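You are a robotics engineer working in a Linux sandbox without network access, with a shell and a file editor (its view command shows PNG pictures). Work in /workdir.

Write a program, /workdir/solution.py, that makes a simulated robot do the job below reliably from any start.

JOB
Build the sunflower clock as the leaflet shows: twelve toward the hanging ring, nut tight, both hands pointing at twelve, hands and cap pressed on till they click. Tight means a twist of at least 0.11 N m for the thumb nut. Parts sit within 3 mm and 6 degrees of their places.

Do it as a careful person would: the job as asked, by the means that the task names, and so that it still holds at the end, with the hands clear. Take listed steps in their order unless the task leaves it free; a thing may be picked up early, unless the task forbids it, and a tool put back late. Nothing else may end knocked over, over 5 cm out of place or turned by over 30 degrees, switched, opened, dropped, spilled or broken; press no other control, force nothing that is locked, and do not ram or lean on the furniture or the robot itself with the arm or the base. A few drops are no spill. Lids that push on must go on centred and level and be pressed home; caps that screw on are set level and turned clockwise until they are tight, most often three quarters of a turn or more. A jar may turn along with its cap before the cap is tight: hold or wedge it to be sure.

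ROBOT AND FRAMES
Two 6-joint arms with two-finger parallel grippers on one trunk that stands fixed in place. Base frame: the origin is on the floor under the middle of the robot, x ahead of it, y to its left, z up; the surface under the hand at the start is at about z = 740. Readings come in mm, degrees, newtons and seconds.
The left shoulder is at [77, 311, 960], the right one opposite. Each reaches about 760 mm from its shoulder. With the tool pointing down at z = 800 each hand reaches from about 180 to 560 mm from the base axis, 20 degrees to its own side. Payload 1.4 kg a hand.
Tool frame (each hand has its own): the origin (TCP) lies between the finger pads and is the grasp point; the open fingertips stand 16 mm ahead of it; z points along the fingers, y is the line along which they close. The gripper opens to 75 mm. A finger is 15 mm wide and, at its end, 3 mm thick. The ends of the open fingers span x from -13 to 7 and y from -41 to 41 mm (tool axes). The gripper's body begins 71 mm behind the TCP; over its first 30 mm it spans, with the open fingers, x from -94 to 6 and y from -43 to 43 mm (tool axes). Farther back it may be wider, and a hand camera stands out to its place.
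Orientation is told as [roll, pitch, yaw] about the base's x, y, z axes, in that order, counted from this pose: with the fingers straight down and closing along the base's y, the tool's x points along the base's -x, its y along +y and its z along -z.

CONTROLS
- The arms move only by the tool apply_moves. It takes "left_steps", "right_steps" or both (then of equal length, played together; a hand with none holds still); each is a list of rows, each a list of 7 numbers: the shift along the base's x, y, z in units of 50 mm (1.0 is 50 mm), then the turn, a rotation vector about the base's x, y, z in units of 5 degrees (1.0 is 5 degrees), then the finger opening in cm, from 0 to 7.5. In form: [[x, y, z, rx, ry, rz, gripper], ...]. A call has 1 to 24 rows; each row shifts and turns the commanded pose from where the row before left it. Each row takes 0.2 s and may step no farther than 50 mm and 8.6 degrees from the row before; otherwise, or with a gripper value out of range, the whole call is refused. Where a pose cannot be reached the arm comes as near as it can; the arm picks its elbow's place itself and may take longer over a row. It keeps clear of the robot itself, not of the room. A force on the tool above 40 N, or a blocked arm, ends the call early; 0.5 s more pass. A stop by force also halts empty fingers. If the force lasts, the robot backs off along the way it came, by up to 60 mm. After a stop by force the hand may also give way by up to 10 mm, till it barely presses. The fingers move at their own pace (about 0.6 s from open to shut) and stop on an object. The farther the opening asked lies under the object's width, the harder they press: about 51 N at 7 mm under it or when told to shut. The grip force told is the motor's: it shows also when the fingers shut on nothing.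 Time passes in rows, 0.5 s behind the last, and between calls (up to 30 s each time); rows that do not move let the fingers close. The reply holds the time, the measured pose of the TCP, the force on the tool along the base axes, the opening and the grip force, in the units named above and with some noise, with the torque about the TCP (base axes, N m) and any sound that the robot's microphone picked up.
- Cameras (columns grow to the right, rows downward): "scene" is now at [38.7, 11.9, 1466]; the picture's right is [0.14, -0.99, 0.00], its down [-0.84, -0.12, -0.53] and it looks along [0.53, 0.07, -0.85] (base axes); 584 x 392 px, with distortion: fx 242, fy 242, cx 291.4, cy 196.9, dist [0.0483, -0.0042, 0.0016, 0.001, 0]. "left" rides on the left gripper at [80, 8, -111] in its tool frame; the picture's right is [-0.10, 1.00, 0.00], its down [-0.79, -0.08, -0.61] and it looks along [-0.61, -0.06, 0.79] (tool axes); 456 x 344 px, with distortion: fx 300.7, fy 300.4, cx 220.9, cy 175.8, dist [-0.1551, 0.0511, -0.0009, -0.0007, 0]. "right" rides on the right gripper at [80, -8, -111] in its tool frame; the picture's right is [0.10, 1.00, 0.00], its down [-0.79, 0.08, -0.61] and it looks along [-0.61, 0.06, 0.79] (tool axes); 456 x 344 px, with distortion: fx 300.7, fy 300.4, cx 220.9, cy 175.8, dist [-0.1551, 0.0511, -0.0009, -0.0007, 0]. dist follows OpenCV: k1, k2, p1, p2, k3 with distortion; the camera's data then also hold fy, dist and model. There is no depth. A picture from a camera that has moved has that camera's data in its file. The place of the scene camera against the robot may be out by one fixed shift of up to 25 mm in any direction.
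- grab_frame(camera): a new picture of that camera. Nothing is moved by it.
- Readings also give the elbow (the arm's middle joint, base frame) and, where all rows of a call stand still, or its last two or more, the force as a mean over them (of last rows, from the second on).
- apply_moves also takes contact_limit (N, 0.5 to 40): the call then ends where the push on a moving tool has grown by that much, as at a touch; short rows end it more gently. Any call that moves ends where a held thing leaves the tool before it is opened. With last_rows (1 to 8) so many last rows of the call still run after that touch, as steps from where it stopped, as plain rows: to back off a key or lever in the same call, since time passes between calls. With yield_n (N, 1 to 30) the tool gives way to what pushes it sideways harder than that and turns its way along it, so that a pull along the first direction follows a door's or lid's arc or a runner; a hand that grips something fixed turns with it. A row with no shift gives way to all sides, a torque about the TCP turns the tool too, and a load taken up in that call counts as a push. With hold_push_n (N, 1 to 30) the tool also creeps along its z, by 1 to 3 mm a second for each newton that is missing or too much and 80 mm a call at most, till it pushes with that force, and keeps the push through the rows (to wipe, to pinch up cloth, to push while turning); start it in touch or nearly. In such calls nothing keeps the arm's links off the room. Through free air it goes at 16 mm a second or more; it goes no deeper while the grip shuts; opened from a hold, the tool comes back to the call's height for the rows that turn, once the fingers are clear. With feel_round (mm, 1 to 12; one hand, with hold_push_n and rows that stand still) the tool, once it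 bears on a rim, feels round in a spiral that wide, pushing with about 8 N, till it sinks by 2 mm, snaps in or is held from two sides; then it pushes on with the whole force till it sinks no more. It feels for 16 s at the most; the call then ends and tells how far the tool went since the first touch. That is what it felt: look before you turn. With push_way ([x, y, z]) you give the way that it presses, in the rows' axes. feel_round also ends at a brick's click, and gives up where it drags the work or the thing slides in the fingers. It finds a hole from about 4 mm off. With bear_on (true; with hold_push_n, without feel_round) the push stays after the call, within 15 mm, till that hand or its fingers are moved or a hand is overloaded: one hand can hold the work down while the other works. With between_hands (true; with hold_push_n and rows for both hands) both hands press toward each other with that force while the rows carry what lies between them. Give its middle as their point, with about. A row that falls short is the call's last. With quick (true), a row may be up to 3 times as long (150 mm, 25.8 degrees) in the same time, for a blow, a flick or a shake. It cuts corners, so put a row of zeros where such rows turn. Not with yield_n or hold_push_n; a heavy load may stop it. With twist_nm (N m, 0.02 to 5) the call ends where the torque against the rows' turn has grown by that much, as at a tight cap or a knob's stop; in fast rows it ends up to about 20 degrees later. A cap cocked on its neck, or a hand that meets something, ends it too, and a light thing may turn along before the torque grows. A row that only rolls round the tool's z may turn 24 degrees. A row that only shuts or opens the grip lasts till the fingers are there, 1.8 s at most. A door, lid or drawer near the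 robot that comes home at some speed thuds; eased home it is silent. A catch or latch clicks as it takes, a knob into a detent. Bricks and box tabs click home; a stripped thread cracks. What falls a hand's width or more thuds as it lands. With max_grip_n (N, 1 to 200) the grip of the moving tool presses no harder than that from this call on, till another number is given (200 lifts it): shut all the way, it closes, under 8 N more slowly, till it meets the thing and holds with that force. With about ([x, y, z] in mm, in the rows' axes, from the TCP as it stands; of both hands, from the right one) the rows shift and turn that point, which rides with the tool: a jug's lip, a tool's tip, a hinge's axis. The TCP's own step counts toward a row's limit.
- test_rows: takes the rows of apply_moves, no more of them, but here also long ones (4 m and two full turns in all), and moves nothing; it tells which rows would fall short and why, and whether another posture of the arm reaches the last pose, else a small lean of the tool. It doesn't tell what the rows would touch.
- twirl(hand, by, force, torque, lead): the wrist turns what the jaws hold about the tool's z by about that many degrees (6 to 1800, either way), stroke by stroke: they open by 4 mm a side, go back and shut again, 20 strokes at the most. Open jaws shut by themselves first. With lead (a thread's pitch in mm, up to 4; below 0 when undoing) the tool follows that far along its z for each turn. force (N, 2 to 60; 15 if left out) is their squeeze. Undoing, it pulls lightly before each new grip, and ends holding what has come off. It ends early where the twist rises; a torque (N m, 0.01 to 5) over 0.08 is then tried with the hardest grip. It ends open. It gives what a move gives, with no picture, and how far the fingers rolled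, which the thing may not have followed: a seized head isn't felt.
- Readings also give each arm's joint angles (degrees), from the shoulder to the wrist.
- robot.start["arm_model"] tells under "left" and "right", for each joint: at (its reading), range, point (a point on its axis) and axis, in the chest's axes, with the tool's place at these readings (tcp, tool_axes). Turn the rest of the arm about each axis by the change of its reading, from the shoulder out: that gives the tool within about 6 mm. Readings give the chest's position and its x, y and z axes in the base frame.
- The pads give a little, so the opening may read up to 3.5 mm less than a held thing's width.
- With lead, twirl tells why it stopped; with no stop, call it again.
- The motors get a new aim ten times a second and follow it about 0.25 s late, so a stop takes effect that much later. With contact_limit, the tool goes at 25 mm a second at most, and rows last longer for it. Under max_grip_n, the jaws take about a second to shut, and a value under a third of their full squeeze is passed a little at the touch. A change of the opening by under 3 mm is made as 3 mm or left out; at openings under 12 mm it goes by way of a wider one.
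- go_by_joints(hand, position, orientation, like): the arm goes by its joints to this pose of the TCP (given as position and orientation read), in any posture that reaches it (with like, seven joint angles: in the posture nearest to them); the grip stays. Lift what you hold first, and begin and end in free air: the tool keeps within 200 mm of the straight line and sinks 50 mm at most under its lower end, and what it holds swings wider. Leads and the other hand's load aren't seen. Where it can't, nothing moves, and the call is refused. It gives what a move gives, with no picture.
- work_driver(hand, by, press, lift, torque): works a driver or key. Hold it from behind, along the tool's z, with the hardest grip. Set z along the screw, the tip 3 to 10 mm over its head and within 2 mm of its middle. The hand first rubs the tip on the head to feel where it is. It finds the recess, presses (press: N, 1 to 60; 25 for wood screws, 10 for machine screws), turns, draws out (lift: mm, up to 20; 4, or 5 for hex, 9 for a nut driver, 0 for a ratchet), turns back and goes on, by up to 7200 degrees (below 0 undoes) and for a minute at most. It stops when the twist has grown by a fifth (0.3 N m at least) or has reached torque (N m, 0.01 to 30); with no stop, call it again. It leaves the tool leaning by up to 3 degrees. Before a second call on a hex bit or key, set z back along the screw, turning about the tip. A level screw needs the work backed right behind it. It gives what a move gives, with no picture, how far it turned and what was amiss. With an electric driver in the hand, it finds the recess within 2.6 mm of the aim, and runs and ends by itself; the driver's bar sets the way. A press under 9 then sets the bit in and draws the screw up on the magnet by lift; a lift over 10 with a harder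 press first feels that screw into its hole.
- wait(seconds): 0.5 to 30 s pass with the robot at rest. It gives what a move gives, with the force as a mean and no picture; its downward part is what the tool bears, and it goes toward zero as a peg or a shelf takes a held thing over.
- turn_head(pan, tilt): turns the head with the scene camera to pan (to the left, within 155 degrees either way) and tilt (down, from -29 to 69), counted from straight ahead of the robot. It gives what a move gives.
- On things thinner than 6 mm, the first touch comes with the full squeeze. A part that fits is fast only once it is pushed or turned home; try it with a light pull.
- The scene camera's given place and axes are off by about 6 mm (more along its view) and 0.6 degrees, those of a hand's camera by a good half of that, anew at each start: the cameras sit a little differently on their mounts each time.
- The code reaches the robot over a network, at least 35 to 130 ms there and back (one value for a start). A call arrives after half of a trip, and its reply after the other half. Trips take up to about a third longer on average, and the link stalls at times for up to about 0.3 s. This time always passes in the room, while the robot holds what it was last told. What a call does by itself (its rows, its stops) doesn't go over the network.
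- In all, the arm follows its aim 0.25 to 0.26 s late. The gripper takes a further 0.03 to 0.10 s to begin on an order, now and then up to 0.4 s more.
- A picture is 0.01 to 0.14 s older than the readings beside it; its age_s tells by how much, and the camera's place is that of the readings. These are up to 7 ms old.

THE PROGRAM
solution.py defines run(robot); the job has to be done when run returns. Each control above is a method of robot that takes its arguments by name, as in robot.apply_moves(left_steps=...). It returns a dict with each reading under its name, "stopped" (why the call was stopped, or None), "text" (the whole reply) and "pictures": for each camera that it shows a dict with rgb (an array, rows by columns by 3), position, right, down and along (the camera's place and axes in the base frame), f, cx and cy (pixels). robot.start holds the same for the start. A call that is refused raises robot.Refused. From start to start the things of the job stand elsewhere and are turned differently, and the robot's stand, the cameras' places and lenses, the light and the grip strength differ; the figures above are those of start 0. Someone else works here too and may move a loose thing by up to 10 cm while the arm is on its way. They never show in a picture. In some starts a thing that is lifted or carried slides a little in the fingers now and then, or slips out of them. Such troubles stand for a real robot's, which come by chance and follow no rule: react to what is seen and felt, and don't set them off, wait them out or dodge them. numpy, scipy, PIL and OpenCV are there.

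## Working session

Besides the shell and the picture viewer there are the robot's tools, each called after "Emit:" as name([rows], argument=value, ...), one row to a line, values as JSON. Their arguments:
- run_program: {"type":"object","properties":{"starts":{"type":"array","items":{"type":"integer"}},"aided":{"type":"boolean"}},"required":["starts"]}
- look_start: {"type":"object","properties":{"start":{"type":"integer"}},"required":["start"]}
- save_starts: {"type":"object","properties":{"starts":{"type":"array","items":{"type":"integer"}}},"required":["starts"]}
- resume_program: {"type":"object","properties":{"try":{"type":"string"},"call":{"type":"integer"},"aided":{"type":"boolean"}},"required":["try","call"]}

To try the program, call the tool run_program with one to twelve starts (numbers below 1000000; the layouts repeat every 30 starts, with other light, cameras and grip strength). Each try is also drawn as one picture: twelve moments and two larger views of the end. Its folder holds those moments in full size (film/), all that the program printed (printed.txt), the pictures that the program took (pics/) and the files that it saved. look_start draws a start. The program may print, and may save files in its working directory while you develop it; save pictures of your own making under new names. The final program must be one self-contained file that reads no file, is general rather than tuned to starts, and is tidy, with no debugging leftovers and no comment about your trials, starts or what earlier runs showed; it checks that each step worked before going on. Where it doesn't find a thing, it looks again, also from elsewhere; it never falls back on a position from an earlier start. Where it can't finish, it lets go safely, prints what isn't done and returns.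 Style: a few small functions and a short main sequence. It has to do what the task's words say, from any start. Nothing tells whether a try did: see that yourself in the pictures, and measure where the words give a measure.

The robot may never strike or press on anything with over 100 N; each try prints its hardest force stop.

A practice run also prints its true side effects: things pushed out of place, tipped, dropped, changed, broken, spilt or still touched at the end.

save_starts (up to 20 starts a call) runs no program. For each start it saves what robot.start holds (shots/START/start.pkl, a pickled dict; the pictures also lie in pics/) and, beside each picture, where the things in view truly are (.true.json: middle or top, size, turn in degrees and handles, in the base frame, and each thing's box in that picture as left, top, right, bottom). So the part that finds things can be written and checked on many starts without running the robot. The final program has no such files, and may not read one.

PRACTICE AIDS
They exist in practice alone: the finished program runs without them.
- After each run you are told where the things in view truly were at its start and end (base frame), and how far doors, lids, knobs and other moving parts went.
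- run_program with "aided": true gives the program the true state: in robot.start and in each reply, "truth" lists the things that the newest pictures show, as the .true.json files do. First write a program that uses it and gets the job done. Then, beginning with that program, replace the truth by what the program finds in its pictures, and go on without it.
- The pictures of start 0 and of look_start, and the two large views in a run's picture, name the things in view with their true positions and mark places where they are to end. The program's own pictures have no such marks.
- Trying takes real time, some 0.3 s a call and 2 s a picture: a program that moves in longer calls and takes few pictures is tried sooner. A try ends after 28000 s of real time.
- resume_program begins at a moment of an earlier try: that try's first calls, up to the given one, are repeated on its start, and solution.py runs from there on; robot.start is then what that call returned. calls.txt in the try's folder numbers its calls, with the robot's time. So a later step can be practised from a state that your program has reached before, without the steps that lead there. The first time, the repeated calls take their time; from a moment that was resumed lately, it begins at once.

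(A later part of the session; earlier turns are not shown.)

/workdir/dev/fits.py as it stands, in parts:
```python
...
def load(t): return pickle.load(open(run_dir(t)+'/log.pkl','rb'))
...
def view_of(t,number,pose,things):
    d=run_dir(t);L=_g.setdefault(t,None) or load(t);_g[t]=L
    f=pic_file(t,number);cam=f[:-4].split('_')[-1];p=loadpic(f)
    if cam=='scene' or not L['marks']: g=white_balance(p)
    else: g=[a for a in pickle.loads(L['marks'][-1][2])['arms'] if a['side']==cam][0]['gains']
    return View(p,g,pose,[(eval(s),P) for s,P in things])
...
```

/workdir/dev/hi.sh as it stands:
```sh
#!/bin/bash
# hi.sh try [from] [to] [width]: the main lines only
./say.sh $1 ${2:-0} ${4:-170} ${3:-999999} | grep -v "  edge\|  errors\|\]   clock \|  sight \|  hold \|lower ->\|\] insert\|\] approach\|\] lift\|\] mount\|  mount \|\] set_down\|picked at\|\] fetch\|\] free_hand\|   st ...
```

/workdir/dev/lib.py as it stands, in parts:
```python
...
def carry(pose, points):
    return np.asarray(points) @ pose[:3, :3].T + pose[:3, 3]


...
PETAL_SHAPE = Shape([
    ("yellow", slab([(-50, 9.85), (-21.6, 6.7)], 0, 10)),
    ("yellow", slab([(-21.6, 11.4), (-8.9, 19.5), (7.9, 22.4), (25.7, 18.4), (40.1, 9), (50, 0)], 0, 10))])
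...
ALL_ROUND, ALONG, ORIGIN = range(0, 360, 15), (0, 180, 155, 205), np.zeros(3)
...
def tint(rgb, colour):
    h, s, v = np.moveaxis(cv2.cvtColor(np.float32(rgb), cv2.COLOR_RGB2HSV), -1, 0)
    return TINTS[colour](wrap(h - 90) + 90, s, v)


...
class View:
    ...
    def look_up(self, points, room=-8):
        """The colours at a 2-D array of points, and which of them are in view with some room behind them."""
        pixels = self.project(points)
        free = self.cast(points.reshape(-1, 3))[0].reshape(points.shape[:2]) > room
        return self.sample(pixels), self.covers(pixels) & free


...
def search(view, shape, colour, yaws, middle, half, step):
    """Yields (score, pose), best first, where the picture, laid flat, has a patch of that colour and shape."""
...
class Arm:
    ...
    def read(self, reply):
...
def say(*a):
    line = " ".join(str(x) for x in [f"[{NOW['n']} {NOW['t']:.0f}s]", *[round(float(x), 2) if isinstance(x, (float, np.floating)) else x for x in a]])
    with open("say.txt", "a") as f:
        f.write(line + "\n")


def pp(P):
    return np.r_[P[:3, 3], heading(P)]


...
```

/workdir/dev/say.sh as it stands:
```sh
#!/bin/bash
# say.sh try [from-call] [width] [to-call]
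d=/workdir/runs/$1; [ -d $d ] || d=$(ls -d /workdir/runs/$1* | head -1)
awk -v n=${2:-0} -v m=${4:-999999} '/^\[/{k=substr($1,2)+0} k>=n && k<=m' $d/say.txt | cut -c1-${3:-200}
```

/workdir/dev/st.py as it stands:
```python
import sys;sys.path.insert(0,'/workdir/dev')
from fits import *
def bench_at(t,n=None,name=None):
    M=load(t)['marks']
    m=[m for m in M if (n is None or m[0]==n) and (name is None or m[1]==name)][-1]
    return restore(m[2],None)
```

View /tmp/a.png

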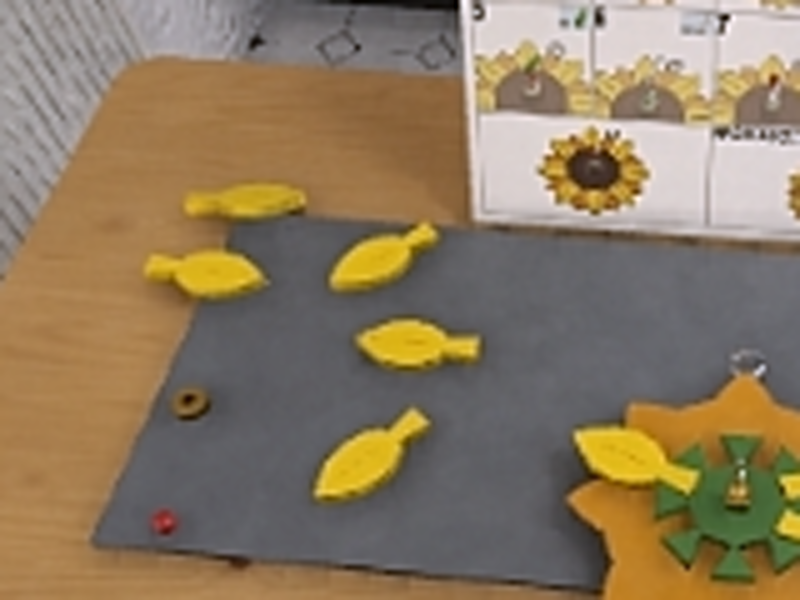

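```bash
cd /workdir/dev && python3 - <<'E'
from st import *
t='036_start49'
F=[f for f in load(t)['fits'] if f['n']==277 and f['shape']=='PETAL_SHAPE']
v=view_of(t,*F[0]['views'][0])
b=bench_at(t,name='set_petal')
for mid,half in (((-90,0,0),(295,510)),((-75,0,0),(320,540))):
    print([(round(s,2),pp(p)) for s,p in itertools.islice(search(v,PETAL_SHAPE,'yellow',ALL_ROUND,carry(b.tray,mid),half,2.5),3)])
    x, y = np.meshgrid(*(np.arange(-reach, reach, 2.5) for reach in half))
    points = np.stack([x, y, 0 * x], -1) + carry(b.tray,mid)
    rgb, seen = v.look_up(points, 15)
    seen = cv2.erode(np.float32(seen), np.ones((5, 5)))
    own=np.float32(tint(rgb,'yellow')*seen)
    th=cv2.morphologyEx(own, cv2.MORPH_TOPHAT, np.ones((21,21)))
im=np.hstack([rgb[...,::-1],np.dstack([own]*3),np.dstack([th]*3)])
cv2.imwrite('/tmp/a.png',cv2.resize(im*255,None,fx=1.5,fy=1.5))
E
```

```text
[(0.22, array([725.8, 502.4, 749. ,  60. ])), (0.12, array([730.8, 447.4, 749. , 120. ])), (0.07, array([705.8, 544.9, 749. , -60. ]))]
[(0.46, array([728.3, 477.2, 749. , -75. ])), (0.1, array([ 743.3,  532.2,  749. , -135. ])), (0.1, array([710.8, 424.7, 749. ,  30. ]))][ WARN:0@2.196] global loadsave.cpp:1063 imwrite_ Unsupported depth image for selected encoder is fallbacked to CV_8U.
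```

View /tmp/a.png

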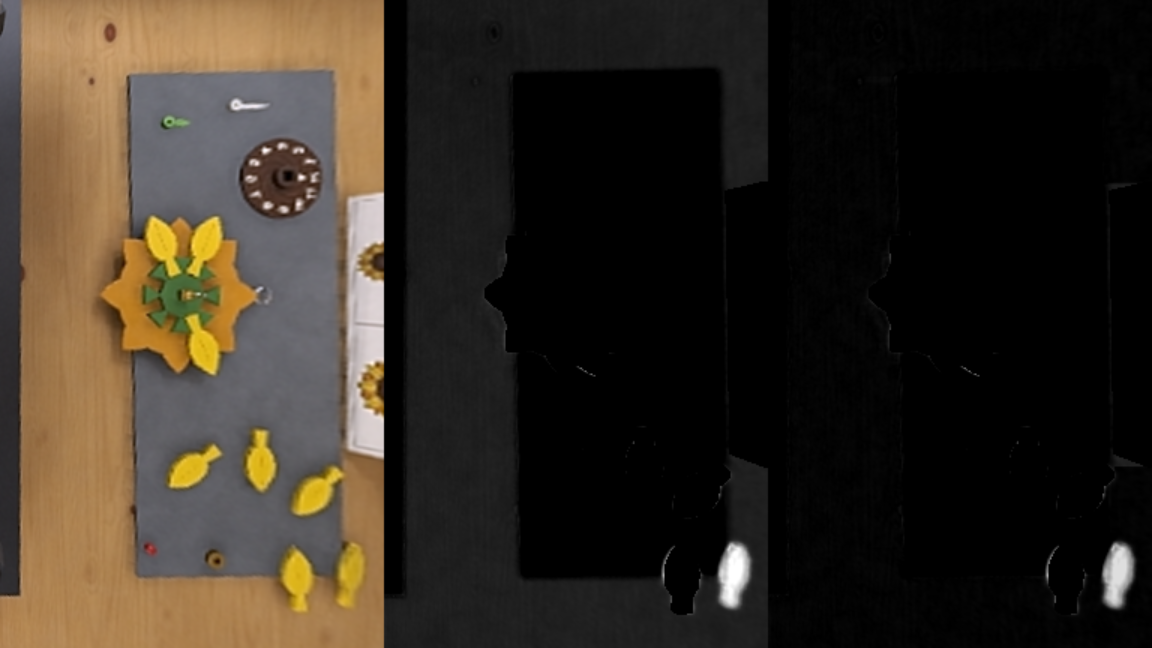

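```bash
cd /workdir/dev && ./say.sh 036_start42 0 900 45 | grep survey | tail -1;  ./hi.sh 036_start42 495 524 200; ./hi.sh 036_start42 560 632 200; python3 fits.py 036_start42 520 523 shape=PETAL s=1.5 cols=2
```

```text
[37 50s] survey missing [] tray [560.4 106.9 749.    0. ] clock [555.1 108.2 775.5   0.1] face[ 632.  -132.3  751.1   -0. ] petal[287.9  -6.8 739.5  -6.2] petal[ 346.  -142.8  740.7  111.8] petal[472.3 317.1 749.7  15.1] petal[682.6 372.9 750.4  -2.9] petal[735.3 517.9 742.4  99.7] petal[452.5 522.8 743.5 124.9] petal[626.7 520.7 746.7 -24.9] petal[587.7 334.2 748.6  89.2] hour hand[ 446.1 -228.3  748.3   -2.8] minute hand[ 562.8 -257.1  749.8    4.9] cap[320.6 359.8 740.    0.5] thumb nut[505.4 440.  748.5   0.3]
[495 648s]   located petal[599.2 581.7 741.2  99.6] tilt 0.26 true [601.0, 578.0, 745.0] 100.0 tilt 0
[495 648s]   -> drag L tool[627.5 599.5 761.3 -62. ] lean 40 to[482.2 515.4 764.5 117.3]
[495 648s] drag petal[599.2 581.7 741.2  99.6] L [627.5 599.5 761.3 118. ] [482.2 515.4 764.5 117.3]
[496 653s]    poke tip [637.6 601.5 775.3] aimed [635.6 606.1 774. ] F [-9.4 -5.4  0.4]
[497 655s]    poke tip [641.6 605.1 749.1] aimed [635.6 606.1 743. ] F [-6.2 -2.4  2.8]
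[499 662s]    poke tip [501.3 528.1 751.7] aimed [484.9 519.1 734. ] F [6.9 2.5 0.5]
[500 664s]    poke tip [505.5 526.2 784.6] aimed [501.3 528.1 781.7] F [-0.8  0.4 -2.8]
[503 668s]   located petal[505.5 550.4 740.9 170.6] tilt 0.2 true [510.0, 545.0, 745.0] 170.0 tilt 0
[506 673s]   located petal[506.2 549.6 742.1 170.3] tilt 3.38 true [510.0, 545.0, 745.0] 170.0 tilt 0
[509 677s]   located petal[505.9 549.6 742.4 170.4] tilt 3.57 true [510.0, 545.0, 745.0] 170.0 tilt 0
[509 677s]   -> drag L tool[531.4 574.8 764.5 -59.6] lean 15 to[450.5 494.3 764.5 116.7]
[509 677s] drag petal[505.9 549.6 742.4 170.4] L [531.4 574.8 764.5 120.4] [450.5 494.3 764.5 116.7]
[510 681s]    poke tip [534.6 575.6 776. ] aimed [533.9 578.6 774. ] F [-9.3 -5.1  1.1]
[511 683s]    poke tip [534.4 578.7 742. ] aimed [533.9 578.6 743. ] F [-2.  -2.5  3. ]
[513 693s]    poke tip [470.9 513.1 751. ] aimed [453.3 498.  734. ] F [5.1 3.2 0.7]
[514 694s]    poke tip [475.9 512.5 785. ] aimed [470.9 513.1 781. ] F [ 0.4  1.9 -3.6]
[517 699s]   located petal[472.5 548.8 741.9 168. ] tilt 2.55 true [478.0, 546.0, 745.0] 167.0 tilt 0
[520 703s]   located petal[473.1 549.2 741.7 167.3] tilt 1.5 true [478.0, 546.0, 745.0] 167.0 tilt 0
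[523 709s]   located petal[475.  546.7 740.7 167.6] tilt 1.57 true [478.0, 546.0, 745.0] 167.0 tilt 0
[523 709s]   -> drag L tool[478.1 586.7 765.   34.4] lean 15 to[ 458.9  515.5  765.  -151.6]
[523 709s] drag petal[475.  546.7 740.7 167.6] L [ 478.1  586.7  765.  -145.6] [ 458.9  515.5  765.  -151.6]
[524 712s]    poke tip [479.1 585.5 775.8] aimed [480. 588. 774.] F [-7.8 -7.9  1.1]
[562 787s] set_petal 
[565 792s]   located petal[475.2 548.6 739.5 167. ] tilt 0.34 true [478.0, 547.0, 745.0] 167.0 tilt 0
[565 792s]   -> drag L tool[478.3 588.6 765.   34.6] lean 15 to[ 459.   517.3  765.  -151.4]
[565 792s] drag petal[475.2 548.6 739.5 167. ] L [ 478.3  588.6  765.  -145.4] [ 459.   517.3  765.  -151.4]
[566 795s]    poke tip [483.9 589.9 780.8] aimed [480.1 589.9 774. ] F [-8.1 -7.2  1.3]
[567 798s]    poke tip [483.7 591.8 746.8] aimed [480.1 589.9 743. ] F [1.  0.  3.2]
[568 803s]    poke tip [480.4 571.1 750.7] aimed [460.9 518.4 734. ] F [ 5.8 12.4 -0.9]
[569 805s]    poke tip [501.2 537.4 779.8] aimed [480.4 571.1 780.7] F [-0.8  0.2 -4. ]
[572 810s]   located petal[474.1 546.2 741.2 168.3] tilt 1.7 true [478.0, 546.0, 745.0] 168.0 tilt 0
[575 815s]   located petal[473.  549.3 740.7 168.9] tilt 1.79 true [478.0, 546.0, 745.0] 168.0 tilt 0
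[575 815s]   -> drag L tool[476.1 589.1 765.   34.8] lean 15 to[ 456.8  517.9  765.  -151.2]
[575 815s] drag petal[473.  549.3 740.7 168.9] L [ 476.1  589.1  765.  -145.2] [ 456.8  517.9  765.  -151.2]
[576 818s]    poke tip [479.1 588.5 775.1] aimed [477.9 590.4 774. ] F [-9.3 -6.5 -0.4]
[577 821s]    poke tip [482.6 593.3 744.8] aimed [477.9 590.4 743. ] F [ 1.  -0.3  2.9]
[578 826s]    poke tip [478.6 571.4 755.2] aimed [458.8 518.9 734. ] F [ 6.  10.4  0.1]
[579 828s]    poke tip [498.1 543.5 785.3] aimed [478.6 571.4 785.2] F [ 0.9 -0.6 -3.5]
[582 833s]   located petal[474.2 546.4 741.1 167.6] tilt 1.93 true [478.0, 546.0, 745.0] 168.0 tilt 0
[585 838s]   located petal[473.4 549.2 741.4 168.4] tilt 1.97 true [478.0, 546.0, 745.0] 168.0 tilt 0
[585 838s]   -> drag L tool[476.6 589.2 765.   34.8] lean 15 to[ 457.3  517.9  765.  -151.3]
[585 838s] drag petal[473.4 549.2 741.4 168.4] L [ 476.6  589.2  765.  -145.2] [ 457.3  517.9  765.  -151.3]
[586 841s]    poke tip [480.5 591.  776.7] aimed [478.4 590.5 774. ] F [-9.  -6.9  0.8]
[587 844s]    poke tip [480.8 592.9 745. ] aimed [478.4 590.5 743. ] F [-0.3 -1.2  2. ]
[588 849s]    poke tip [478.6 571.1 753.7] aimed [459.2 519.  734. ] F [ 5.  11.9 -0.8]
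[589 851s]    poke tip [499.  537.3 782.1] aimed [478.6 571.1 783.7] F [-0.7 -0.9 -2.7]
[592 856s]   located petal[473.1 546.9 741.3 169.1] tilt 1.85 true [477.0, 546.0, 745.0] 169.0 tilt 0
[595 861s]   located petal[471.5 549.2 742.6 170.1] tilt 3.09 true [477.0, 546.0, 745.0] 169.0 tilt 0
[598 866s]   located petal[471.6 550.1 741.6 169.1] tilt 1.23 true [477.0, 546.0, 745.0] 169.0 tilt 0
[602 874s]   located petal[474.  550.  740.5 170. ] tilt 1.58 true [477.0, 546.0, 745.0] 169.0 tilt 0
[602 874s]   -> drag L tool[531.3 535.2 755.5 116.3] lean 15 to[446.3 557.4 755.5 -56.6]
[602 874s] drag petal[474.  550.  740.5 170. ] L [531.3 535.2 755.5 -63.7] [446.3 557.4 755.5 -56.6]
[603 878s]    poke tip [535.3 535.5 767.3] aimed [535.9 535.3 765. ] F [-8.2 -4.9  0.9]
[604 880s]    poke tip [537.7 536.  740.6] aimed [535.9 535.3 734. ] F [-2.7  0.6  6. ]
[605 886s]    poke tip [473.7 563.3 742.9] aimed [450.9 558.1 725. ] F [5.7 3.5 0.9]
[606 887s]    poke tip [470.6 568.7 771.9] aimed [473.7 563.3 772.9] F [ 0.5 -1.  -3.6]
[610 895s]   located petal[ 412.1  552.   740.2 -170.3] tilt 0.28 true [416.0, 551.0, 745.0] -171.0 tilt 0
[613 901s]   located petal[ 412.7  551.8  741.1 -170.2] tilt 1.51 true [416.0, 551.0, 745.0] -171.0 tilt 0
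[613 901s]   -> drag L tool[390.3 588.4 765.   41.1] lean 15 to[ 427.1  524.6  765.  -148.5]
[613 901s] drag petal[ 412.7  551.8  741.1 -170.2] L [ 390.3  588.4  765.  -138.9] [ 427.1  524.6  765.  -148.5]
[614 904s]    poke tip [395.4 591.5 774.7] aimed [392.  589.9 774. ] F [-5.  -4.4  1.1]
[615 906s]    poke tip [393.4 590.1 742.6] aimed [392.  589.9 743. ] F [-0.3 -2.2  3.6]
[616 910s]    poke tip [425.1 574.5 745.4] aimed [429.  525.8 734. ] F [ 1.2 10.7 -1.9]
[617 911s]    poke tip [446.3 541.1 773.5] aimed [425.1 574.5 775.4] F [-0.8 -0.6 -4.3]
[620 915s]   located petal[436.2 546.5 741.6 170.5] tilt 1.91 true [440.0, 546.0, 745.0] 170.0 tilt 0
[623 920s]   located petal[436.  549.3 739.3 170.3] tilt 0.98 true [440.0, 546.0, 745.0] 170.0 tilt 0
[626 926s]   located petal[436.2 547.2 741.4 171.1] tilt 2.62 true [440.0, 546.0, 745.0] 170.0 tilt 0
[629 930s]   located petal[435.4 547.7 741.6 170. ] tilt 1.55 true [440.0, 546.0, 745.0] 170.0 tilt 0
[629 930s]   MISSED in close_in no grip on the petal was found
2
```

View /tmp/a.png

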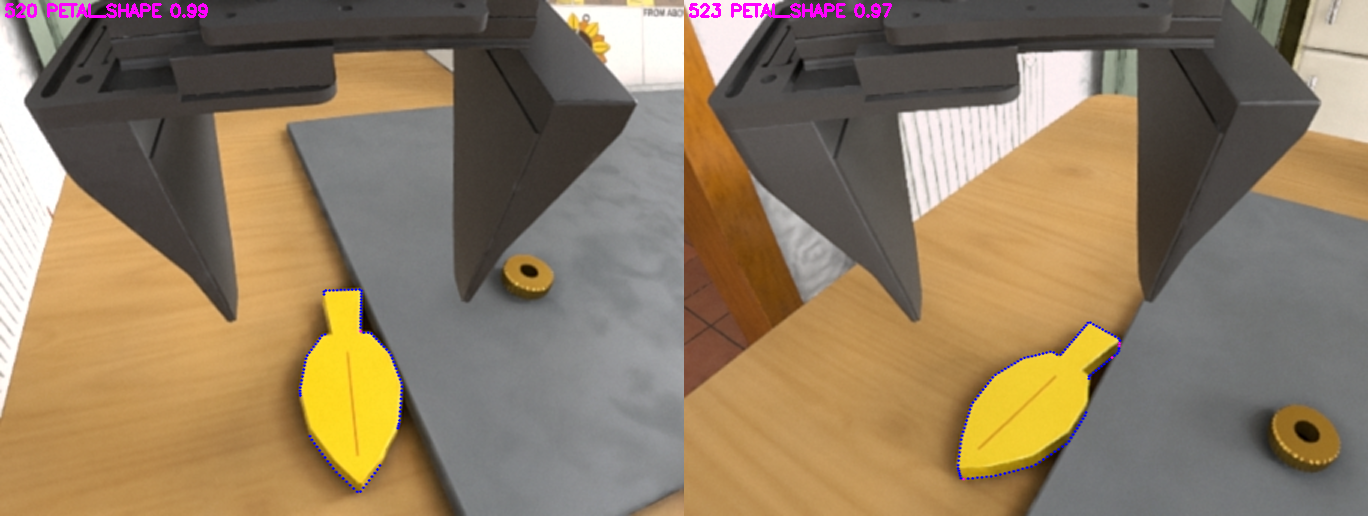

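```bash
cd /workdir/dev && ./say.sh 036_start34 633 210 692; ./say.sh 036_start34 715 210 736
```

```text
[633 857s]   located face[ 253.1  -97.6  739.6 -120.4] tilt 0.65 true [254.0, -99.0, 749.0] 149.0 tilt 0
[633 857s]   -> set R tool[ 253.9 -100.2  761.6  104.5] lean 17 to[453.4  16.6 784.1 168.6]
[633 857s] lift  face[ 253.1  -97.6  739.6 -120.4] R [ 253.9 -100.2  761.6  -75.5]
[635 860s]   sight face[ 252.7  -97.7  740.  -120.7] 0.97
[636 861s]      edge [ -4.02   1.72 -15.79] 0.0 z -22.36 sh 0.97 lag [ 0.1  1.1  0.4 -1.   1.  -1. ] F [0.4 0.2 2.9]
[637 862s]      edge [-1.31  1.31  0.  ] 0.0 z -23.29 sh 0.97 lag [ 0.1  0.8  0.  -0.8  0.6 -1. ] F [-0.2 -0.4  1.4]
[638 862s]      edge [ 0.67 -0.56  0.  ] 0.0 z -24.69 sh 0.97 lag [ 0.   0.5 -0.  -0.8 -0.6 -0.8] F [-1.  -2.   2.8]
[639 864s]      edge [1.33 0.6  0.  ] 0.0 z -24.71 sh 0.97 lag [ 0.1  0.5  0.  -0.8 -0.7 -0.8] F [-1.6 -1.1  1.9]
[640 864s]      edge [ 0  0 -5] 0.0 z -25.91 sh 0.97 lag [-0.   1.7  0.  -1.4 -0.7 -0.8] F [-3.  -2.6  6.1]
[641 866s]      edge [ 0  0 -5] 0.0 z -26.22 sh 0.97 lag [-0.   2.7  0.  -2.2 -0.6 -0.6] F [-3.3 -3.2 11.4]
[642 867s]   picked at [-5.   2.3  6.8] w 34.7 F [-4.7 -4.4 12.3]
[643 867s]   hold [ 5.6 -0.1 22.3] d [-4.   3.5 -0.8 -0.2  0.  -0.3] share 0.93 at [ 256.9  -97.   739.7 -121.1] tilt 0.78 true [258.0, -98.0, 749.0] 149.0 tilt 0
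[647 875s]   hold [ 5.6 -0.1 22.1] d [ 0.1  0.   0.1  0.1 -0.1 -0. ] share 0.88 at [ 507.7 -106.1  850.7  168.1] tilt 3.73 true [506.0, -105.0, 862.0] 78.0 tilt 4
[647 875s]   clock [452.    7.1 772.9 168.9] d [-0.5  9.5 -0.1  0.1 -0.1  0.3] tilt 0.17 share 0.67 true [441.0, 15.0, 794.0] 78.0 tilt 0
[649 879s]      edge [  1.28   0.63 -16.24] 0.0 z 65.84 sh 0.67 lag [ 0.   0.8 -0.  -1.6 -0.7 -0.9] F [-4.3 -4.4 -0.5]
[650 880s]      edge [3.93 3.74 0.  ] 0.0 z 66.62 sh 0.67 lag [ 0.   0.8 -0.1 -1.3  0.5 -0.6] F [-1.9 -2.1  0.4]
[651 881s]      edge [-0.29 -0.44 -4.77] 0.0 z 64.09 sh 0.67 lag [-0.   1.2 -0.  -1.1 -0.3 -0.5] F [-4.2 -3.6  0.5]
[652 882s]      edge [-0.91 -0.56 -2.24] 0.0 z 63.69 sh 0.67 lag [-0.   1.5 -0.   0.6 -0.3 -0.6] F [-0.6  0.5  2. ]
[653 883s]      edge [ -0.49  -0.56 -11.84] 0.0 z 49.56 sh 0.67 lag [ 0.1  1.2  0.1 -0.3 -0.4 -0.5] F [-3.2 -2.   0.4]
[654 884s]      edge [-1.19 -0.75 -7.71] 0.0 z 49.27 sh 0.67 lag [-0.   2.1  0.  -0.9  0.5 -0.5] F [-4.4 -4.   3. ]
[655 885s]      edge [-1.06 -1.18 -7.42] 0.0 z 48.75 sh 0.67 lag [ 0.   2.8  0.2 -1.3 -0.5 -0.5] F [-8.7 -7.5  5.1]
[655 885s]   MISSED in set_face the face did not go over the pin
[655 885s] free_hand  L
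[657 887s] free_hand  R
[658 890s] set_down R [ 252.7  -97.7  740.  -120.7]
[665 902s] set_face 
[665 902s] centre_clock 
[665 902s] fetch  face[ 250.9  -96.4  740.1 -120.4] [452.    7.2 782.9 168.9]
[668 905s]   located face[ 251.5  -98.5  739.6 -120.1] tilt 0.5 true [251.0, -98.0, 749.0] 149.0 tilt 0
[668 905s]   -> set R tool[ 252.2 -101.1  761.7  104.9] lean 16 to[452.    7.2 782.9 168.9]
[668 905s] lift  face[ 251.5  -98.5  739.6 -120.1] R [ 252.2 -101.1  761.7  -75.1]
[670 907s]   sight face[ 249.5  -97.3  740.1 -120.2] 0.96
[671 908s]      edge [ -5.76   0.02 -16.75] 0.0 z -22.17 sh 0.96 lag [ 0.2  0.7  0.5 -1.4  0.6 -0.6] F [-2.3 -1.   1.7]
[672 909s]      edge [-0.38  1.39  0.  ] 0.0 z -22.15 sh 0.96 lag [-0.1  0.6 -0.  -1.   0.8 -0.6] F [-0.6 -1.5  1.2]
[673 910s]      edge [-1.37 -1.33  0.  ] 0.0 z -22.02 sh 0.96 lag [-0.1  0.7  0.   0.7  0.6 -0.6] F [ 0.2 -0.9  0.5]
[674 911s]      edge [-0.31 -1.85  0.  ] 0.0 z -22.23 sh 0.96 lag [ 0.1  0.6 -0.   0.8 -0.7 -0.6] F [-1.8 -1.1  2.4]
[675 912s]      edge [ 0  0 -5] 0.0 z -25.23 sh 0.96 lag [ 0.1  1.2  0.  -1.6 -0.6 -0.6] F [-2.5 -1.8  3.5]
[676 913s]      edge [ 0  0 -5] 0.0 z -25.73 sh 0.96 lag [ 0.   2.2  0.  -2.5 -0.6 -0.6] F [-4.4 -3.8 10.4]
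[677 914s]      edge [ 0  0 -5] 0.0 z -25.84 sh 0.96 lag [-0.2  3.2  0.1 -2.7 -0.5 -0.1] F [-5.9 -4.2 15.4]
[678 915s]   picked at [-4.1  2.4  7.2] w 34.9 F [-3.6 -4.9 15.7]
[679 915s]   hold [ 3.5 -0.4 23.3] d [-4.6  2.1 -1.3 -0.2 -0.  -0.6] share 0.94 at [ 252.7  -95.5  739.6 -120.9] tilt 0.79 true [254.0, -97.0, 749.0] 149.0 tilt 0
[683 923s]   hold [ 3.6 -0.3 23.3] d [ 0.1 -0.  -0.   0.  -0.1 -0. ] share 0.91 at [ 508.8 -112.2  851.4  168.3] tilt 4.09 true [507.0, -111.0, 863.0] 78.0 tilt 4
[683 923s]   clock [452.    7.5 772.6 168.9] d [ 0.1 -0.3 -0.4  0.3 -0.1  0. ] tilt 0.29 share 0.74 true [441.0, 15.0, 794.0] 78.0 tilt 0
[685 927s]      edge [  1.73   1.29 -15.42] 0.0 z 69.83 sh 0.74 lag [ 0.   1.1 -0.1 -1.1 -0.6 -0.9] F [-3.7 -2.5  0.7]
[686 928s]      edge [ 0.78  1.   -8.21] 0.0 z 63.54 sh 0.74 lag [ 0.   1.3  0.  -1.   0.5 -0.8] F [-2.7 -2.   0.4]
[687 929s]      edge [ -0.48  -0.52 -11.92] 0.0 z 51.79 sh 0.74 lag [ 0.   1.3 -0.  -0.9  0.4 -0.8] F [-3.8 -1.6  1. ]
[688 930s]      edge [ -0.4   -0.76 -10.17] 0.0 z 40.93 sh 0.74 lag [-0.   1.2  0.  -0.6 -0.3 -0.6] F [-2.7 -2.3 -0.7]
[689 931s]      edge [-1.26 -1.24  0.  ] 0.0 z 40.82 sh 0.74 lag [ 0.   1.2  0.   0.8 -0.5 -0.7] F [-2.7 -1.8  0.4]
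[690 932s]      edge [-1.15 -0.95 -6.2 ] 0.0 z 38.72 sh 0.74 lag [ 0.1  1.7 -0.  -1.  -0.5 -0.6] F [-3.1 -2.4  2.7]
[691 933s]      edge [-1.73 -0.52 -4.09] 0.0 z 38.44 sh 0.74 lag [-0.   2.2 -0.   0.6  0.5 -0.6] F [-3.3 -2.5  4.4]
[692 934s]      edge [-1.05 -0.97 -3.82] 0.0 z 38.34 sh 0.74 lag [-0.   2.7  0.   0.6  0.5 -0.6] F [-4.2 -5.2  4.4]
[692 934s]   MISSED in set_face the face did not go over the pin
[692 934s] free_hand  L
[715 964s]   hold [ 2.8 -0.2 23. ] d [-3.3  0.3 -0.8 -0.3 -0.1 -0.8] share 0.93 at [ 249.1  -96.6  740.1 -121.1] tilt 0.77 true [251.0, -98.0, 749.0] 149.0 tilt 0
[719 971s]   hold [ 2.8 -0.2 23.1] d [-0.  -0.1 -0.2 -0.1  0.   0. ] share 0.87 at [ 510.2 -109.7  853.8  168.7] tilt 4.62 true [509.0, -109.0, 866.0] 79.0 tilt 5
[719 971s]   clock [452.3   6.3 772.8 167.7] d [-0.5  1.1 -0.2  0.2 -0.  -1.2] tilt 0.18 share 0.74 true [441.0, 15.0, 794.0] 78.0 tilt 0
[721 976s]      edge [  0.69   1.26 -16.76] 0.0 z 66.17 sh 0.74 lag [-0.   1.1 -0.  -1.2  0.5 -0.8] F [-1.6 -1.4 -0.1]
[722 976s]      edge [3.46 2.3  0.  ] 0.0 z 66.73 sh 0.74 lag [ 0.   1.  -0.  -0.9 -0.3 -0.7] F [-0.1 -1.7  1.3]
[723 978s]      edge [-1.41 -0.31 -4.94] 0.0 z 64.75 sh 0.74 lag [-0.   1.4 -0.  -0.7  0.5 -0.7] F [-2.3 -2.2  0.6]
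[724 978s]      edge [-1.13 -1.15 -2.97] 0.0 z 63.54 sh 0.74 lag [-0.   1.6  0.   0.6 -0.4 -0.4] F [-3.9 -3.   1.4]
[725 979s]      edge [ -0.91  -1.13 -11.75] 0.0 z 48.87 sh 0.74 lag [ 0.1  1.2  0.  -0.2 -0.6 -0.3] F [-3.6 -3.1  1.1]
[726 980s]      edge [-1.35 -1.19  0.  ] 0.0 z 48.87 sh 0.74 lag [-0.   1.2 -0.   0.8 -0.6 -0.3] F [-2.3 -1.1  1.3]
[727 981s]      edge [-1.05 -1.28  0.  ] 0.0 z 48.87 sh 0.74 lag [-0.1  1.2  0.   1.2 -0.8 -0.3] F [-1.2 -0.6  2.2]
[728 982s]      edge [-0.85 -1.9   0.  ] 0.0 z 48.87 sh 0.74 lag [ 0.   1.2 -0.   1.2 -1.  -0.3] F [-0.7  0.5  2.9]
[729 983s]      edge [-1.05 -1.59  0.  ] 0.0 z 48.77 sh 0.74 lag [ 0.   1.2  0.   1.2 -0.9 -0.3] F [-1.7 -1.   1. ]
[730 984s]      edge [-1.27 -1.41 -6.98] 0.0 z 43.84 sh 0.74 lag [-0.1  1.5 -0.  -0.3 -0.8 -0.3] F [-2.1 -1.1  0.7]
[731 985s]      edge [-1.51 -2.03 -2.05] 0.0 z 43.23 sh 0.74 lag [ 0.1  1.7 -0.   0.8 -0.9 -0.3] F [ 0.  -1.2  1.1]
[732 986s]      edge [-1.59 -1.4  -1.44] 0.0 z 43.03 sh 0.74 lag [ 0.   1.8 -0.   1.1 -0.8 -0.3] F [-0.8  0.6  1.6]
[733 987s]      edge [-1.67 -0.99 -1.24] 0.0 z 39.57 sh 0.74 lag [-0.1  1.5  0.   1.2  0.1 -0.4] F [-3.7 -3.8  0.6]
[734 988s]      edge [ 0.49 -2.65  0.  ] 0.0 z 39.25 sh 0.74 lag [-0.   1.5  0.   1.1 -1.  -0.3] F [-1.9 -2.   0.9]
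[735 989s]      edge [ 0.58 -2.73 -4.47] 0.0 z 38.54 sh 0.74 lag [-0.   2.  -0.   0.8 -1.4 -0.3] F [-2.7 -2.4  2.8]
[736 990s]      edge [ 0.47 -2.49 -3.75] 0.0 z 38.44 sh 0.74 lag [-0.   2.4 -0.   0.8 -1.4 -0.3] F [-3.8 -3.6  3.8]
[736 990s]   MISSED in set_face the face did not go over the pin
[736 990s] free_hand  L
```

```bash
cd /workdir/dev && grep -n "press_on\|MISS" ../runs/036_start32/say.txt | cut -c1-120; n=$(grep "press_on  cap" ../runs/036_start32/say.txt | head -1 | sed 's/\[//;s/ .*//'); ./say.sh 036_start32 $((n+12)) 190 $((n+75)) | grep -v "errors"; tail -16 ../runs/036_start46/say.txt | cut -c1-170
```

```text
612:[837 1092s] press_on  hour hand [ 0.   0.  38.7  0. ]
671:[927 1164s] press_on  minute hand [ 0.  0. 50.  0.]
706:[968 1207s] press_on  cap [ 0.  0. 59.  0.]
739:[1006 1248s]   MISSED in press_on the cap did not click
743:[1016 1265s] press_on  cap [ 0.  0. 59.  0.]
785:[1066 1308s]   MISSED in press_on the cap did not click
789:[1076 1325s] press_on  cap [ 0.  0. 59.  0.]
[980 1224s]   picked at [ 3.9  3.7 -0. ] w 13.6 F [-6.1  0.6  8.2]
[981 1224s]   hold [ 4.  -0.3 18.3] d [ 2.3  3.4 -1.9 -0.3 -0.   1.9] share 0.86 at [419.9 320.2 743.9   1.8] tilt 0.17 true [419.0, 321.0, 755.0] 58.0 tilt 0
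[982 1226s] approach  L [  -0.   -0.   59. -150.]
[985 1230s]   hold [ 4.1 -0.3 18.2] d [-0.1 -0.1  0.1  0.  -0.  -0. ] share 0.89 at [444.8  11.6 861.1 -42. ] tilt 1.92 true [442.0, 13.0, 869.0] 14.0 tilt 2
[985 1230s]   clock [444.2  16.1 773.3 108.8] d [ 1.4  0.9  0.8 -0.5  0.  -0.1] tilt 0.17 share 0.94 true [438.0, 28.0, 794.0] 18.0 tilt 0
[985 1230s]   located clock back[444.1  16.2 773.2 108.8] tilt 0.12 true [438.0, 28.0, 794.0] 18.0 tilt 0
[987 1232s]   dial -0.5 clock [444.1  16.2 773.2 108.8]
[987 1232s] insert  L [  -0.   -0.   59. -150.] ((7 0.40))
[988 1233s]      edge [-2.27 -2.34 -8.6 ] -0.0 z 71.23 sh 0.96 lag [ 0.1  1.9 -0.8 -0.6 -1.   0.8] F [-1.5  1.4  1.3]
[990 1234s]      edge [-1.66 -0.72 -2.97] -0.0 z 67.59 sh 0.96 lag [ 0.   1.9 -0.4 -0.4 -1.   0.9] F [-1.2  1.1  1.6]
[992 1235s]      edge [-0.28  0.05 -2.  ] -0.0 z 65.28 sh 0.95 lag [ 0.1  1.8 -0.3 -0.4 -1.1  0.8] F [-0.5  0.6  2. ]
[994 1236s]      edge [-0.97  0.64  0.  ] -0.0 z 64.62 sh 0.95 lag [-0.   1.8 -0.5  1.1 -0.8  0.9] F [-2.3  2.1  1. ]
[996 1238s]      edge [-0.07  1.04  0.  ] -0.0 z 63.6 sh 0.96 lag [-0.   1.7 -0.2  0.9  0.6  0.8] F [-3.8  3.5  1.2]
[997 1238s]   lower -> True
[998 1239s]    push 4 False z 62.72 lag [ 0.1  2.7  1.1  0.4  0.  -0.1] F [-4.   3.8  4.6]
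[999 1240s]    push 8 False z 61.74 lag [ 0.1  3.9  2.1  0.3 -0.   0.1] F [-4.9  3.2 10.4]
[1000 1240s]    push 12 False z 60.76 lag [ 0.   5.   3.1  0.2  0.1 -0. ] F [-4.4  4.  13. ]
[1001 1242s]    push 16 False z 60.0 lag [-0.1  6.3  3.9  0.2  0.  -0.1] F [ 2.9 -3.1 19.9]
[1002 1243s]    push 20 False z 59.13 lag [-0.   7.8  4.3  0.4  0.1 -0.1] F [-1.9  2.1 22.8]
[1003 1244s]    push 24 False z 56.44 lag [ 0.2  8.7  5.3  0.1  0.1 -0.1] F [-3.8  2.8 25.7]
[1005 1248s]    press 30 False z 63.28 F [-2.7  2.2  3.7]
[1006 1248s]    push 0 False z 64.25 lag [-0.   0.1  0.1 -0.  -0.1  0.1] F [ 0.4 -0.1  0.2]
[1006 1248s]   MISSED in press_on the cap did not click
[1006 1248s] free_hand  L
[1007 1251s] set_down L [417.6 316.4 746.5  -0.1]
[1014 1263s] free_hand  R
[1016 1265s] press_on  cap [ 0.  0. 59.  0.]
[1016 1265s] fetch  cap[417.9 318.  744.5  -0. ] [442.8  15.6 832.2 108.8]
[1019 1268s]   located cap[416.9 321.6 744.9   0.5] tilt 0.07 true [418.0, 320.0, 755.0] 56.0 tilt 0
[1019 1268s]   -> set L tool[416.  321.6 761.7   0.5] lean 10 to[442.8  15.6 832.2 -41.2]
[1019 1268s] lift  cap[416.9 321.6 744.9   0.5] L [ 416.   321.6  761.7 -179.5]
[1021 1270s]   sight cap[417.  321.8 745.2   0.6] 1.0
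[1022 1272s]      edge [ -1.83  -0.6  -15.63] 0.0 z -21.5 sh 1.0 lag [ 0.1  1.  -0.1 -0.7 -0.6  0.7] F [-0.9 -0.1  1.8]
[1023 1272s]      edge [-1.3   0.89  0.  ] 0.0 z -21.51 sh 1.0 lag [-0.   1.  -0.1  1.2  0.5  0.7] F [-2.   0.3  1.2]
[1024 1273s]      edge [-1.52  0.23  0.  ] 0.0 z -21.58 sh 1.0 lag [0.  1.  0.  1.3 0.7 0.7] F [-2.2  0.6  2. ]
[1025 1274s]      edge [ 0  0 -5] 0.0 z -25.68 sh 1.0 lag [ 0.1  1.1 -0.  -1.4  0.5  0.4] F [-1.7 -0.3  3.6]
[1026 1275s]      edge [ 0  0 -5] 0.0 z -26.17 sh 1.0 lag [-0.1  1.9 -0.  -2.1  0.6  0.4] F [-4.9 -0.4  6.9]
[1027 1276s]      edge [ 0  0 -5] 0.0 z -26.37 sh 1.0 lag [ 0.1  2.8  0.  -2.5  0.5  0.4] F [-3.9  0.3  9.9]
[1028 1277s]   picked at [-1.   1.9  1.1] w 13.6 F [-7.2  0.5 10.4]
[1029 1277s]   hold [-0.1 -0.3 19.1] d [ 1.5  1.7 -2.2 -0.3 -0.   1.6] share 0.96 at [418.2 323.7 743.7   2.2] tilt 0.23 true [418.0, 324.0, 755.0] 58.0 tilt 2
[1030 1279s] approach  L [   0.    0.   59. -150.]
[1033 1284s]   hold [-0.  -0.2 19.2] d [-0.  0. -0. -0.  0.  0.] share 0.9 at [442.1  11.7 861.8 -41.8] tilt 1.99 true [439.0, 14.0, 870.0] 14.0 tilt 1
[1033 1284s]   clock [443.2  15.4 773.5 108.7] d [-0.4 -0.4  0.3 -0.   0.2 -0.1] tilt 0.11 share 0.95 true [438.0, 28.0, 794.0] 18.0 tilt 0
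[1033 1284s]   located clock back[443.3  15.4 773.4 108.7] tilt 0.08 true [438.0, 28.0, 794.0] 18.0 tilt 0
[1035 1285s]   dial -0.5 clock [443.3  15.4 773.4 108.7]
[1035 1285s] insert  L [   0.    0.   59. -150.] ((7 0.40))
[1036 1286s]      edge [-0.01  2.14 -8.45] 0.0 z 72.64 sh 0.94 lag [ 0.1  1.6 -0.2 -0.7  1.1  0.8] F [-3.2  3.1  0.9]
[1038 1287s]      edge [ 0.38  1.53 -3.8 ] 0.0 z 66.62 sh 0.96 lag [ 0.   1.3 -0.3 -0.8  0.8  0.7] F [-4.2  4.6 -0.6]
[1040 1288s]      edge [ 0.77 -0.46  0.  ] 0.0 z 66.62 sh 0.93 lag [ 0.   1.3 -0.2 -1.   0.8  0.7] F [-5.4  3.9  0.5]
[1042 1289s]      edge [ 0.74 -0.58  0.  ] 0.0 z 66.62 sh 0.95 lag [ 0.1  1.3 -0.2 -1.2  0.7  0.7] F [-5.1  3.7  0.1]
[940 1163s]   seated True petal [-0.3  0.3 -0.1  0.6  0.3  1.1] share 1.0 TRUE [-1.5  1.   0. ] yaw 2 tilt 0
[940 1163s]   seated True petal [-0.2  0.8 -0.3 -0.8 -0.4 -0. ] share 0.96 TRUE [-0.   0.3  0. ] yaw 0 tilt 0
[940 1163s]   seated True petal [ 1.5  0.7 -0.1 -0.7  0.1  0. ] share 0.95 TRUE [1.7 0.4 0. ] yaw -0 tilt 0
[940 1163s]   seated True petal [ 1.   0.  -0.2 -0.9  0.1  0.5] share 0.98 TRUE [0.8 0.  0. ] yaw -0 tilt 0
[940 1163s]   seated True petal [ 0.2  0.2 -0.3 -0.4  0.1 -0.3] share 0.94 TRUE [-1.4 -0.   0. ] yaw -0 tilt 0
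[940 1163s]   seated True petal [-0.7 -1.1  0.   0.5 -0.3 -0.9] share 0.97 TRUE [-1.3 -0.7  0. ] yaw -2 tilt 0
[940 1163s]   seated True petal [-1.5 -0.2  0.2 -0.1  0.2 -0.3] share 0.98 TRUE [-1.9 -0.3  0. ] yaw -0 tilt 0
[940 1163s]   seated True face [-0.9 -0.6  0.1  0.  -0.   0. ] share 0.91 TRUE [-0.6 -0.1 -0. ] yaw 0 tilt 0
[940 1163s]   seated False thumb nut [-4.9 -3.3  0.8  0.6 -0.3  0.1] share 0.81 TRUE [-0.3  0.9 -0.5] yaw -100 tilt 0
[940 1163s]   seated True hour hand [-0.7 -1.2  0.   0.  -0.9  1.2] share 0.93 TRUE [-0.3  0.   0.8] yaw 0 tilt 0
[940 1163s]   seated True minute hand [-0.5 -0.3 -0.2 -0.2 -1.5 -0.2] share 0.99 TRUE [ 0.1 -0.2  0.5] yaw -1 tilt 0
[940 1163s]   seated True cap [ 1.3 -0.   0.1  0.  -0.1 -0.2] share 0.98 TRUE [-0.1 -0.9  1. ] yaw 84 tilt 0
[945 1173s]   clock [457.4   9.5 772.4 107.8] d [ 0.8 -0.1 -0.8  0.3  0.2  0.3] tilt 0.23 share 0.81 true [452.0, 20.0, 794.0] 18.0 tilt 0
[945 1173s]   seated False thumb nut [ 2.3 -5.6  1.   0.6  0.5  0. ] share 0.96 TRUE [-0.3  0.9 -0.5] yaw -100 tilt 0
[945 1173s] free_hand  L
[947 1176s] free_hand  R
```

```bash
cd /workdir/dev && cat > holdz.py <<'E'
import re,glob,sys,numpy as np
np.set_printoptions(precision=1,suppress=True,linewidth=200)
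mid={'hour hand':4.5,'minute hand':4.5,'cap':6,'thumb nut':4.5,'petal':5,'face':9}
A=lambda s:np.array(s.replace(',',' ').split(),float)
rows={}
for pat in sys.argv[1:]:
 for f in sorted(glob.glob(f'../runs/{pat}*/say.txt')):
    L=open(f).read().split('\n'); part=None
    for i,l in enumerate(L):
        m=re.search(r'\] lift  ([a-z ]+)\[',l)
        if m: part=m[1]; d0=None
        if '  hold ' in l and part in mid:
            m=re.search(r'hold \[(.*?)\] d \[(.*?)\] share (\S+) at \[(.*?)\] tilt \S+ true \[(.*?)\]',l)
            if not m: continue
            if d0 is None: d0=A(m[2]); continue
            c=re.search(r'clock \[(.*?)\] d .* true \[(.*?)\] (\S+)',L[i+1])
            if not c or 'approach' not in ''.join(L[i-2:i]): continue
            at,tr=A(m[4]),A(m[5]); ce,ct=A(c[1]),A(c[2]); yaw=np.radians(float(c[3])+90)
            dz=(at[2]+mid[part]-tr[2])-(ce[2]-773)
            rows.setdefault(part,[]).append((d0[2],A(m[2])[2],dz,f[8:19],l.split()[0]))
for p,r in rows.items():
    a=np.array([x[:3] for x in r]); print(p,len(a),'d0z mean/sd',a[:,0].mean().round(2),a[:,0].std().round(2),'rel z err',a[:,2].mean().round(2),a[:,2].std().round(2),'without the fit',(a[:,2]-a[:,0]-a[:,1]).mean().round(2),(a[:,2]-a[:,0]-a[:,1]).std().round(2))
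    if p!='petal': print('   ',a[:,0],'\n   ',a[:,2])
E
python3 holdz.py 035 036
```

```text
petal 212 d0z mean/sd -0.03 0.5 rel z err -0.31 0.63 without the fit -0.25 0.96
face 7 d0z mean/sd -1.24 0.69 rel z err 0.77 1.79 without the fit 2.17 1.44
    [-1.6 -2.2 -0.7 -2.  -0.4 -0.4 -1.4] 
    [ 0.5 -0.1 -0.8  0.4  3.9  2.9 -1.4]
thumb nut 9 d0z mean/sd -0.31 0.17 rel z err -1.14 0.6 without the fit -0.58 0.81
    [-0.1 -0.3 -0.4 -0.3 -0.6 -0.3 -0.  -0.3 -0.5] 
    [-1.7 -1.2 -1.2 -0.6  0.2 -1.  -1.9 -1.6 -1.3]
hour hand 9 d0z mean/sd -0.16 0.22 rel z err -0.41 0.48 without the fit -0.14 0.45
    [-0.2 -0.   0.2 -0.4 -0.5 -0.3  0.1 -0.2 -0.1] 
    [-0.5 -0.6  0.2  0.3 -1.4 -0.7 -0.5 -0.3 -0.2]
minute hand 10 d0z mean/sd -0.33 0.6 rel z err -0.32 1.01 without the fit 0.12 1.12
    [-0.6  0.1  0.1 -0.9  0.  -0.4 -0.   0.3 -0.1 -1.8] 
    [ 0.7 -0.9 -0.4  1.5  0.7 -1.3  0.1 -0.6 -1.  -2. ]
cap 19 d0z mean/sd -0.81 1.08 rel z err 0.41 2.29 without the fit 1.26 2.23
    [ 0.1 -0.7 -0.2 -0.2 -0.7 -3.  -0.1  0.3 -2.2 -0.1  0.4  0.2 -2.3 -0.  -1.9 -2.2 -0.2 -2.4 -0.2] 
    [-0.7  3.2  3.7  2.7  5.6  2.9 -0.9  0.3 -0.4  2.   0.7  0.3 -2.3 -0.4 -2.2 -2.7 -1.6 -2.3 -0.1]
```

```bash
cd /workdir/dev && python3 fits.py 036_start32 981 985 1029 1033 1089 1093 shape=CAP s=6 cols=3 crop=40; ./say.sh 036_start32 1080 190 1100 | grep hold
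```

```text
6
[1089 1338s]   hold [ 3.1 -0.  16.7] d [-0.7  0.1 -0.2 -0.1  0.   0.5] share 0.82 at [415.9 328.3 745.2   2.4] tilt 0.09 true [417.0, 328.0, 755.0] 58.0 tilt 0
[1093 1344s]   hold [ 3.1 -0.1 16.8] d [-0.  -0.1 -0.2  0.   0.  -0. ] share 0.8 at [443.6  10.  861.6 -41.9] tilt 2.14 true [442.0, 11.0, 869.0] 14.0 tilt 2
```

View /tmp/a.png

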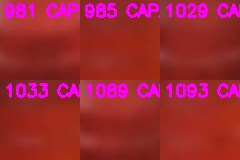

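```bash
cd /workdir/dev && sed -n '/def draw/,/^def sheet/p' util.py | head -30; python3 fits.py 036_start32 981 985 1029 1033 1089 1093 shape=CAP s=6 cols=3 crop=200
```

```text
def draw(view,shape,pose,s=2,im=None,crop=0):
    import lib
    if im is None: im=cv2.resize((view.rgb[:,:,::-1]*255).astype(np.uint8),None,fx=s,fy=s,interpolation=cv2.INTER_CUBIC)
    m,c,px,n=lib.outline(view,shape,pose)
    if len(m):
        off,sure=lib.find_edges(view,c,px,n,2)
        for u,o,w in zip(px,off,sure):
            cv2.circle(im,tuple(np.int32(((u+.5)*s-.5)*16)),12,(255,0,0) if w>.2 and abs(o)<1 else (255,0,255),-1,cv2.LINE_AA,4)
    if crop:
        u=np.int32(view.project(pose[:3,3])*s);im=cv2.copyMakeBorder(im,crop,crop,crop,crop,0);u=np.clip(u,0,np.array(im.shape[1::-1])-2*crop);im=im[u[1]:u[1]+2*crop,u[0]:u[0]+2*crop]
    return im
def sheet(ims,cols,out='/tmp/a.png'):
6
```

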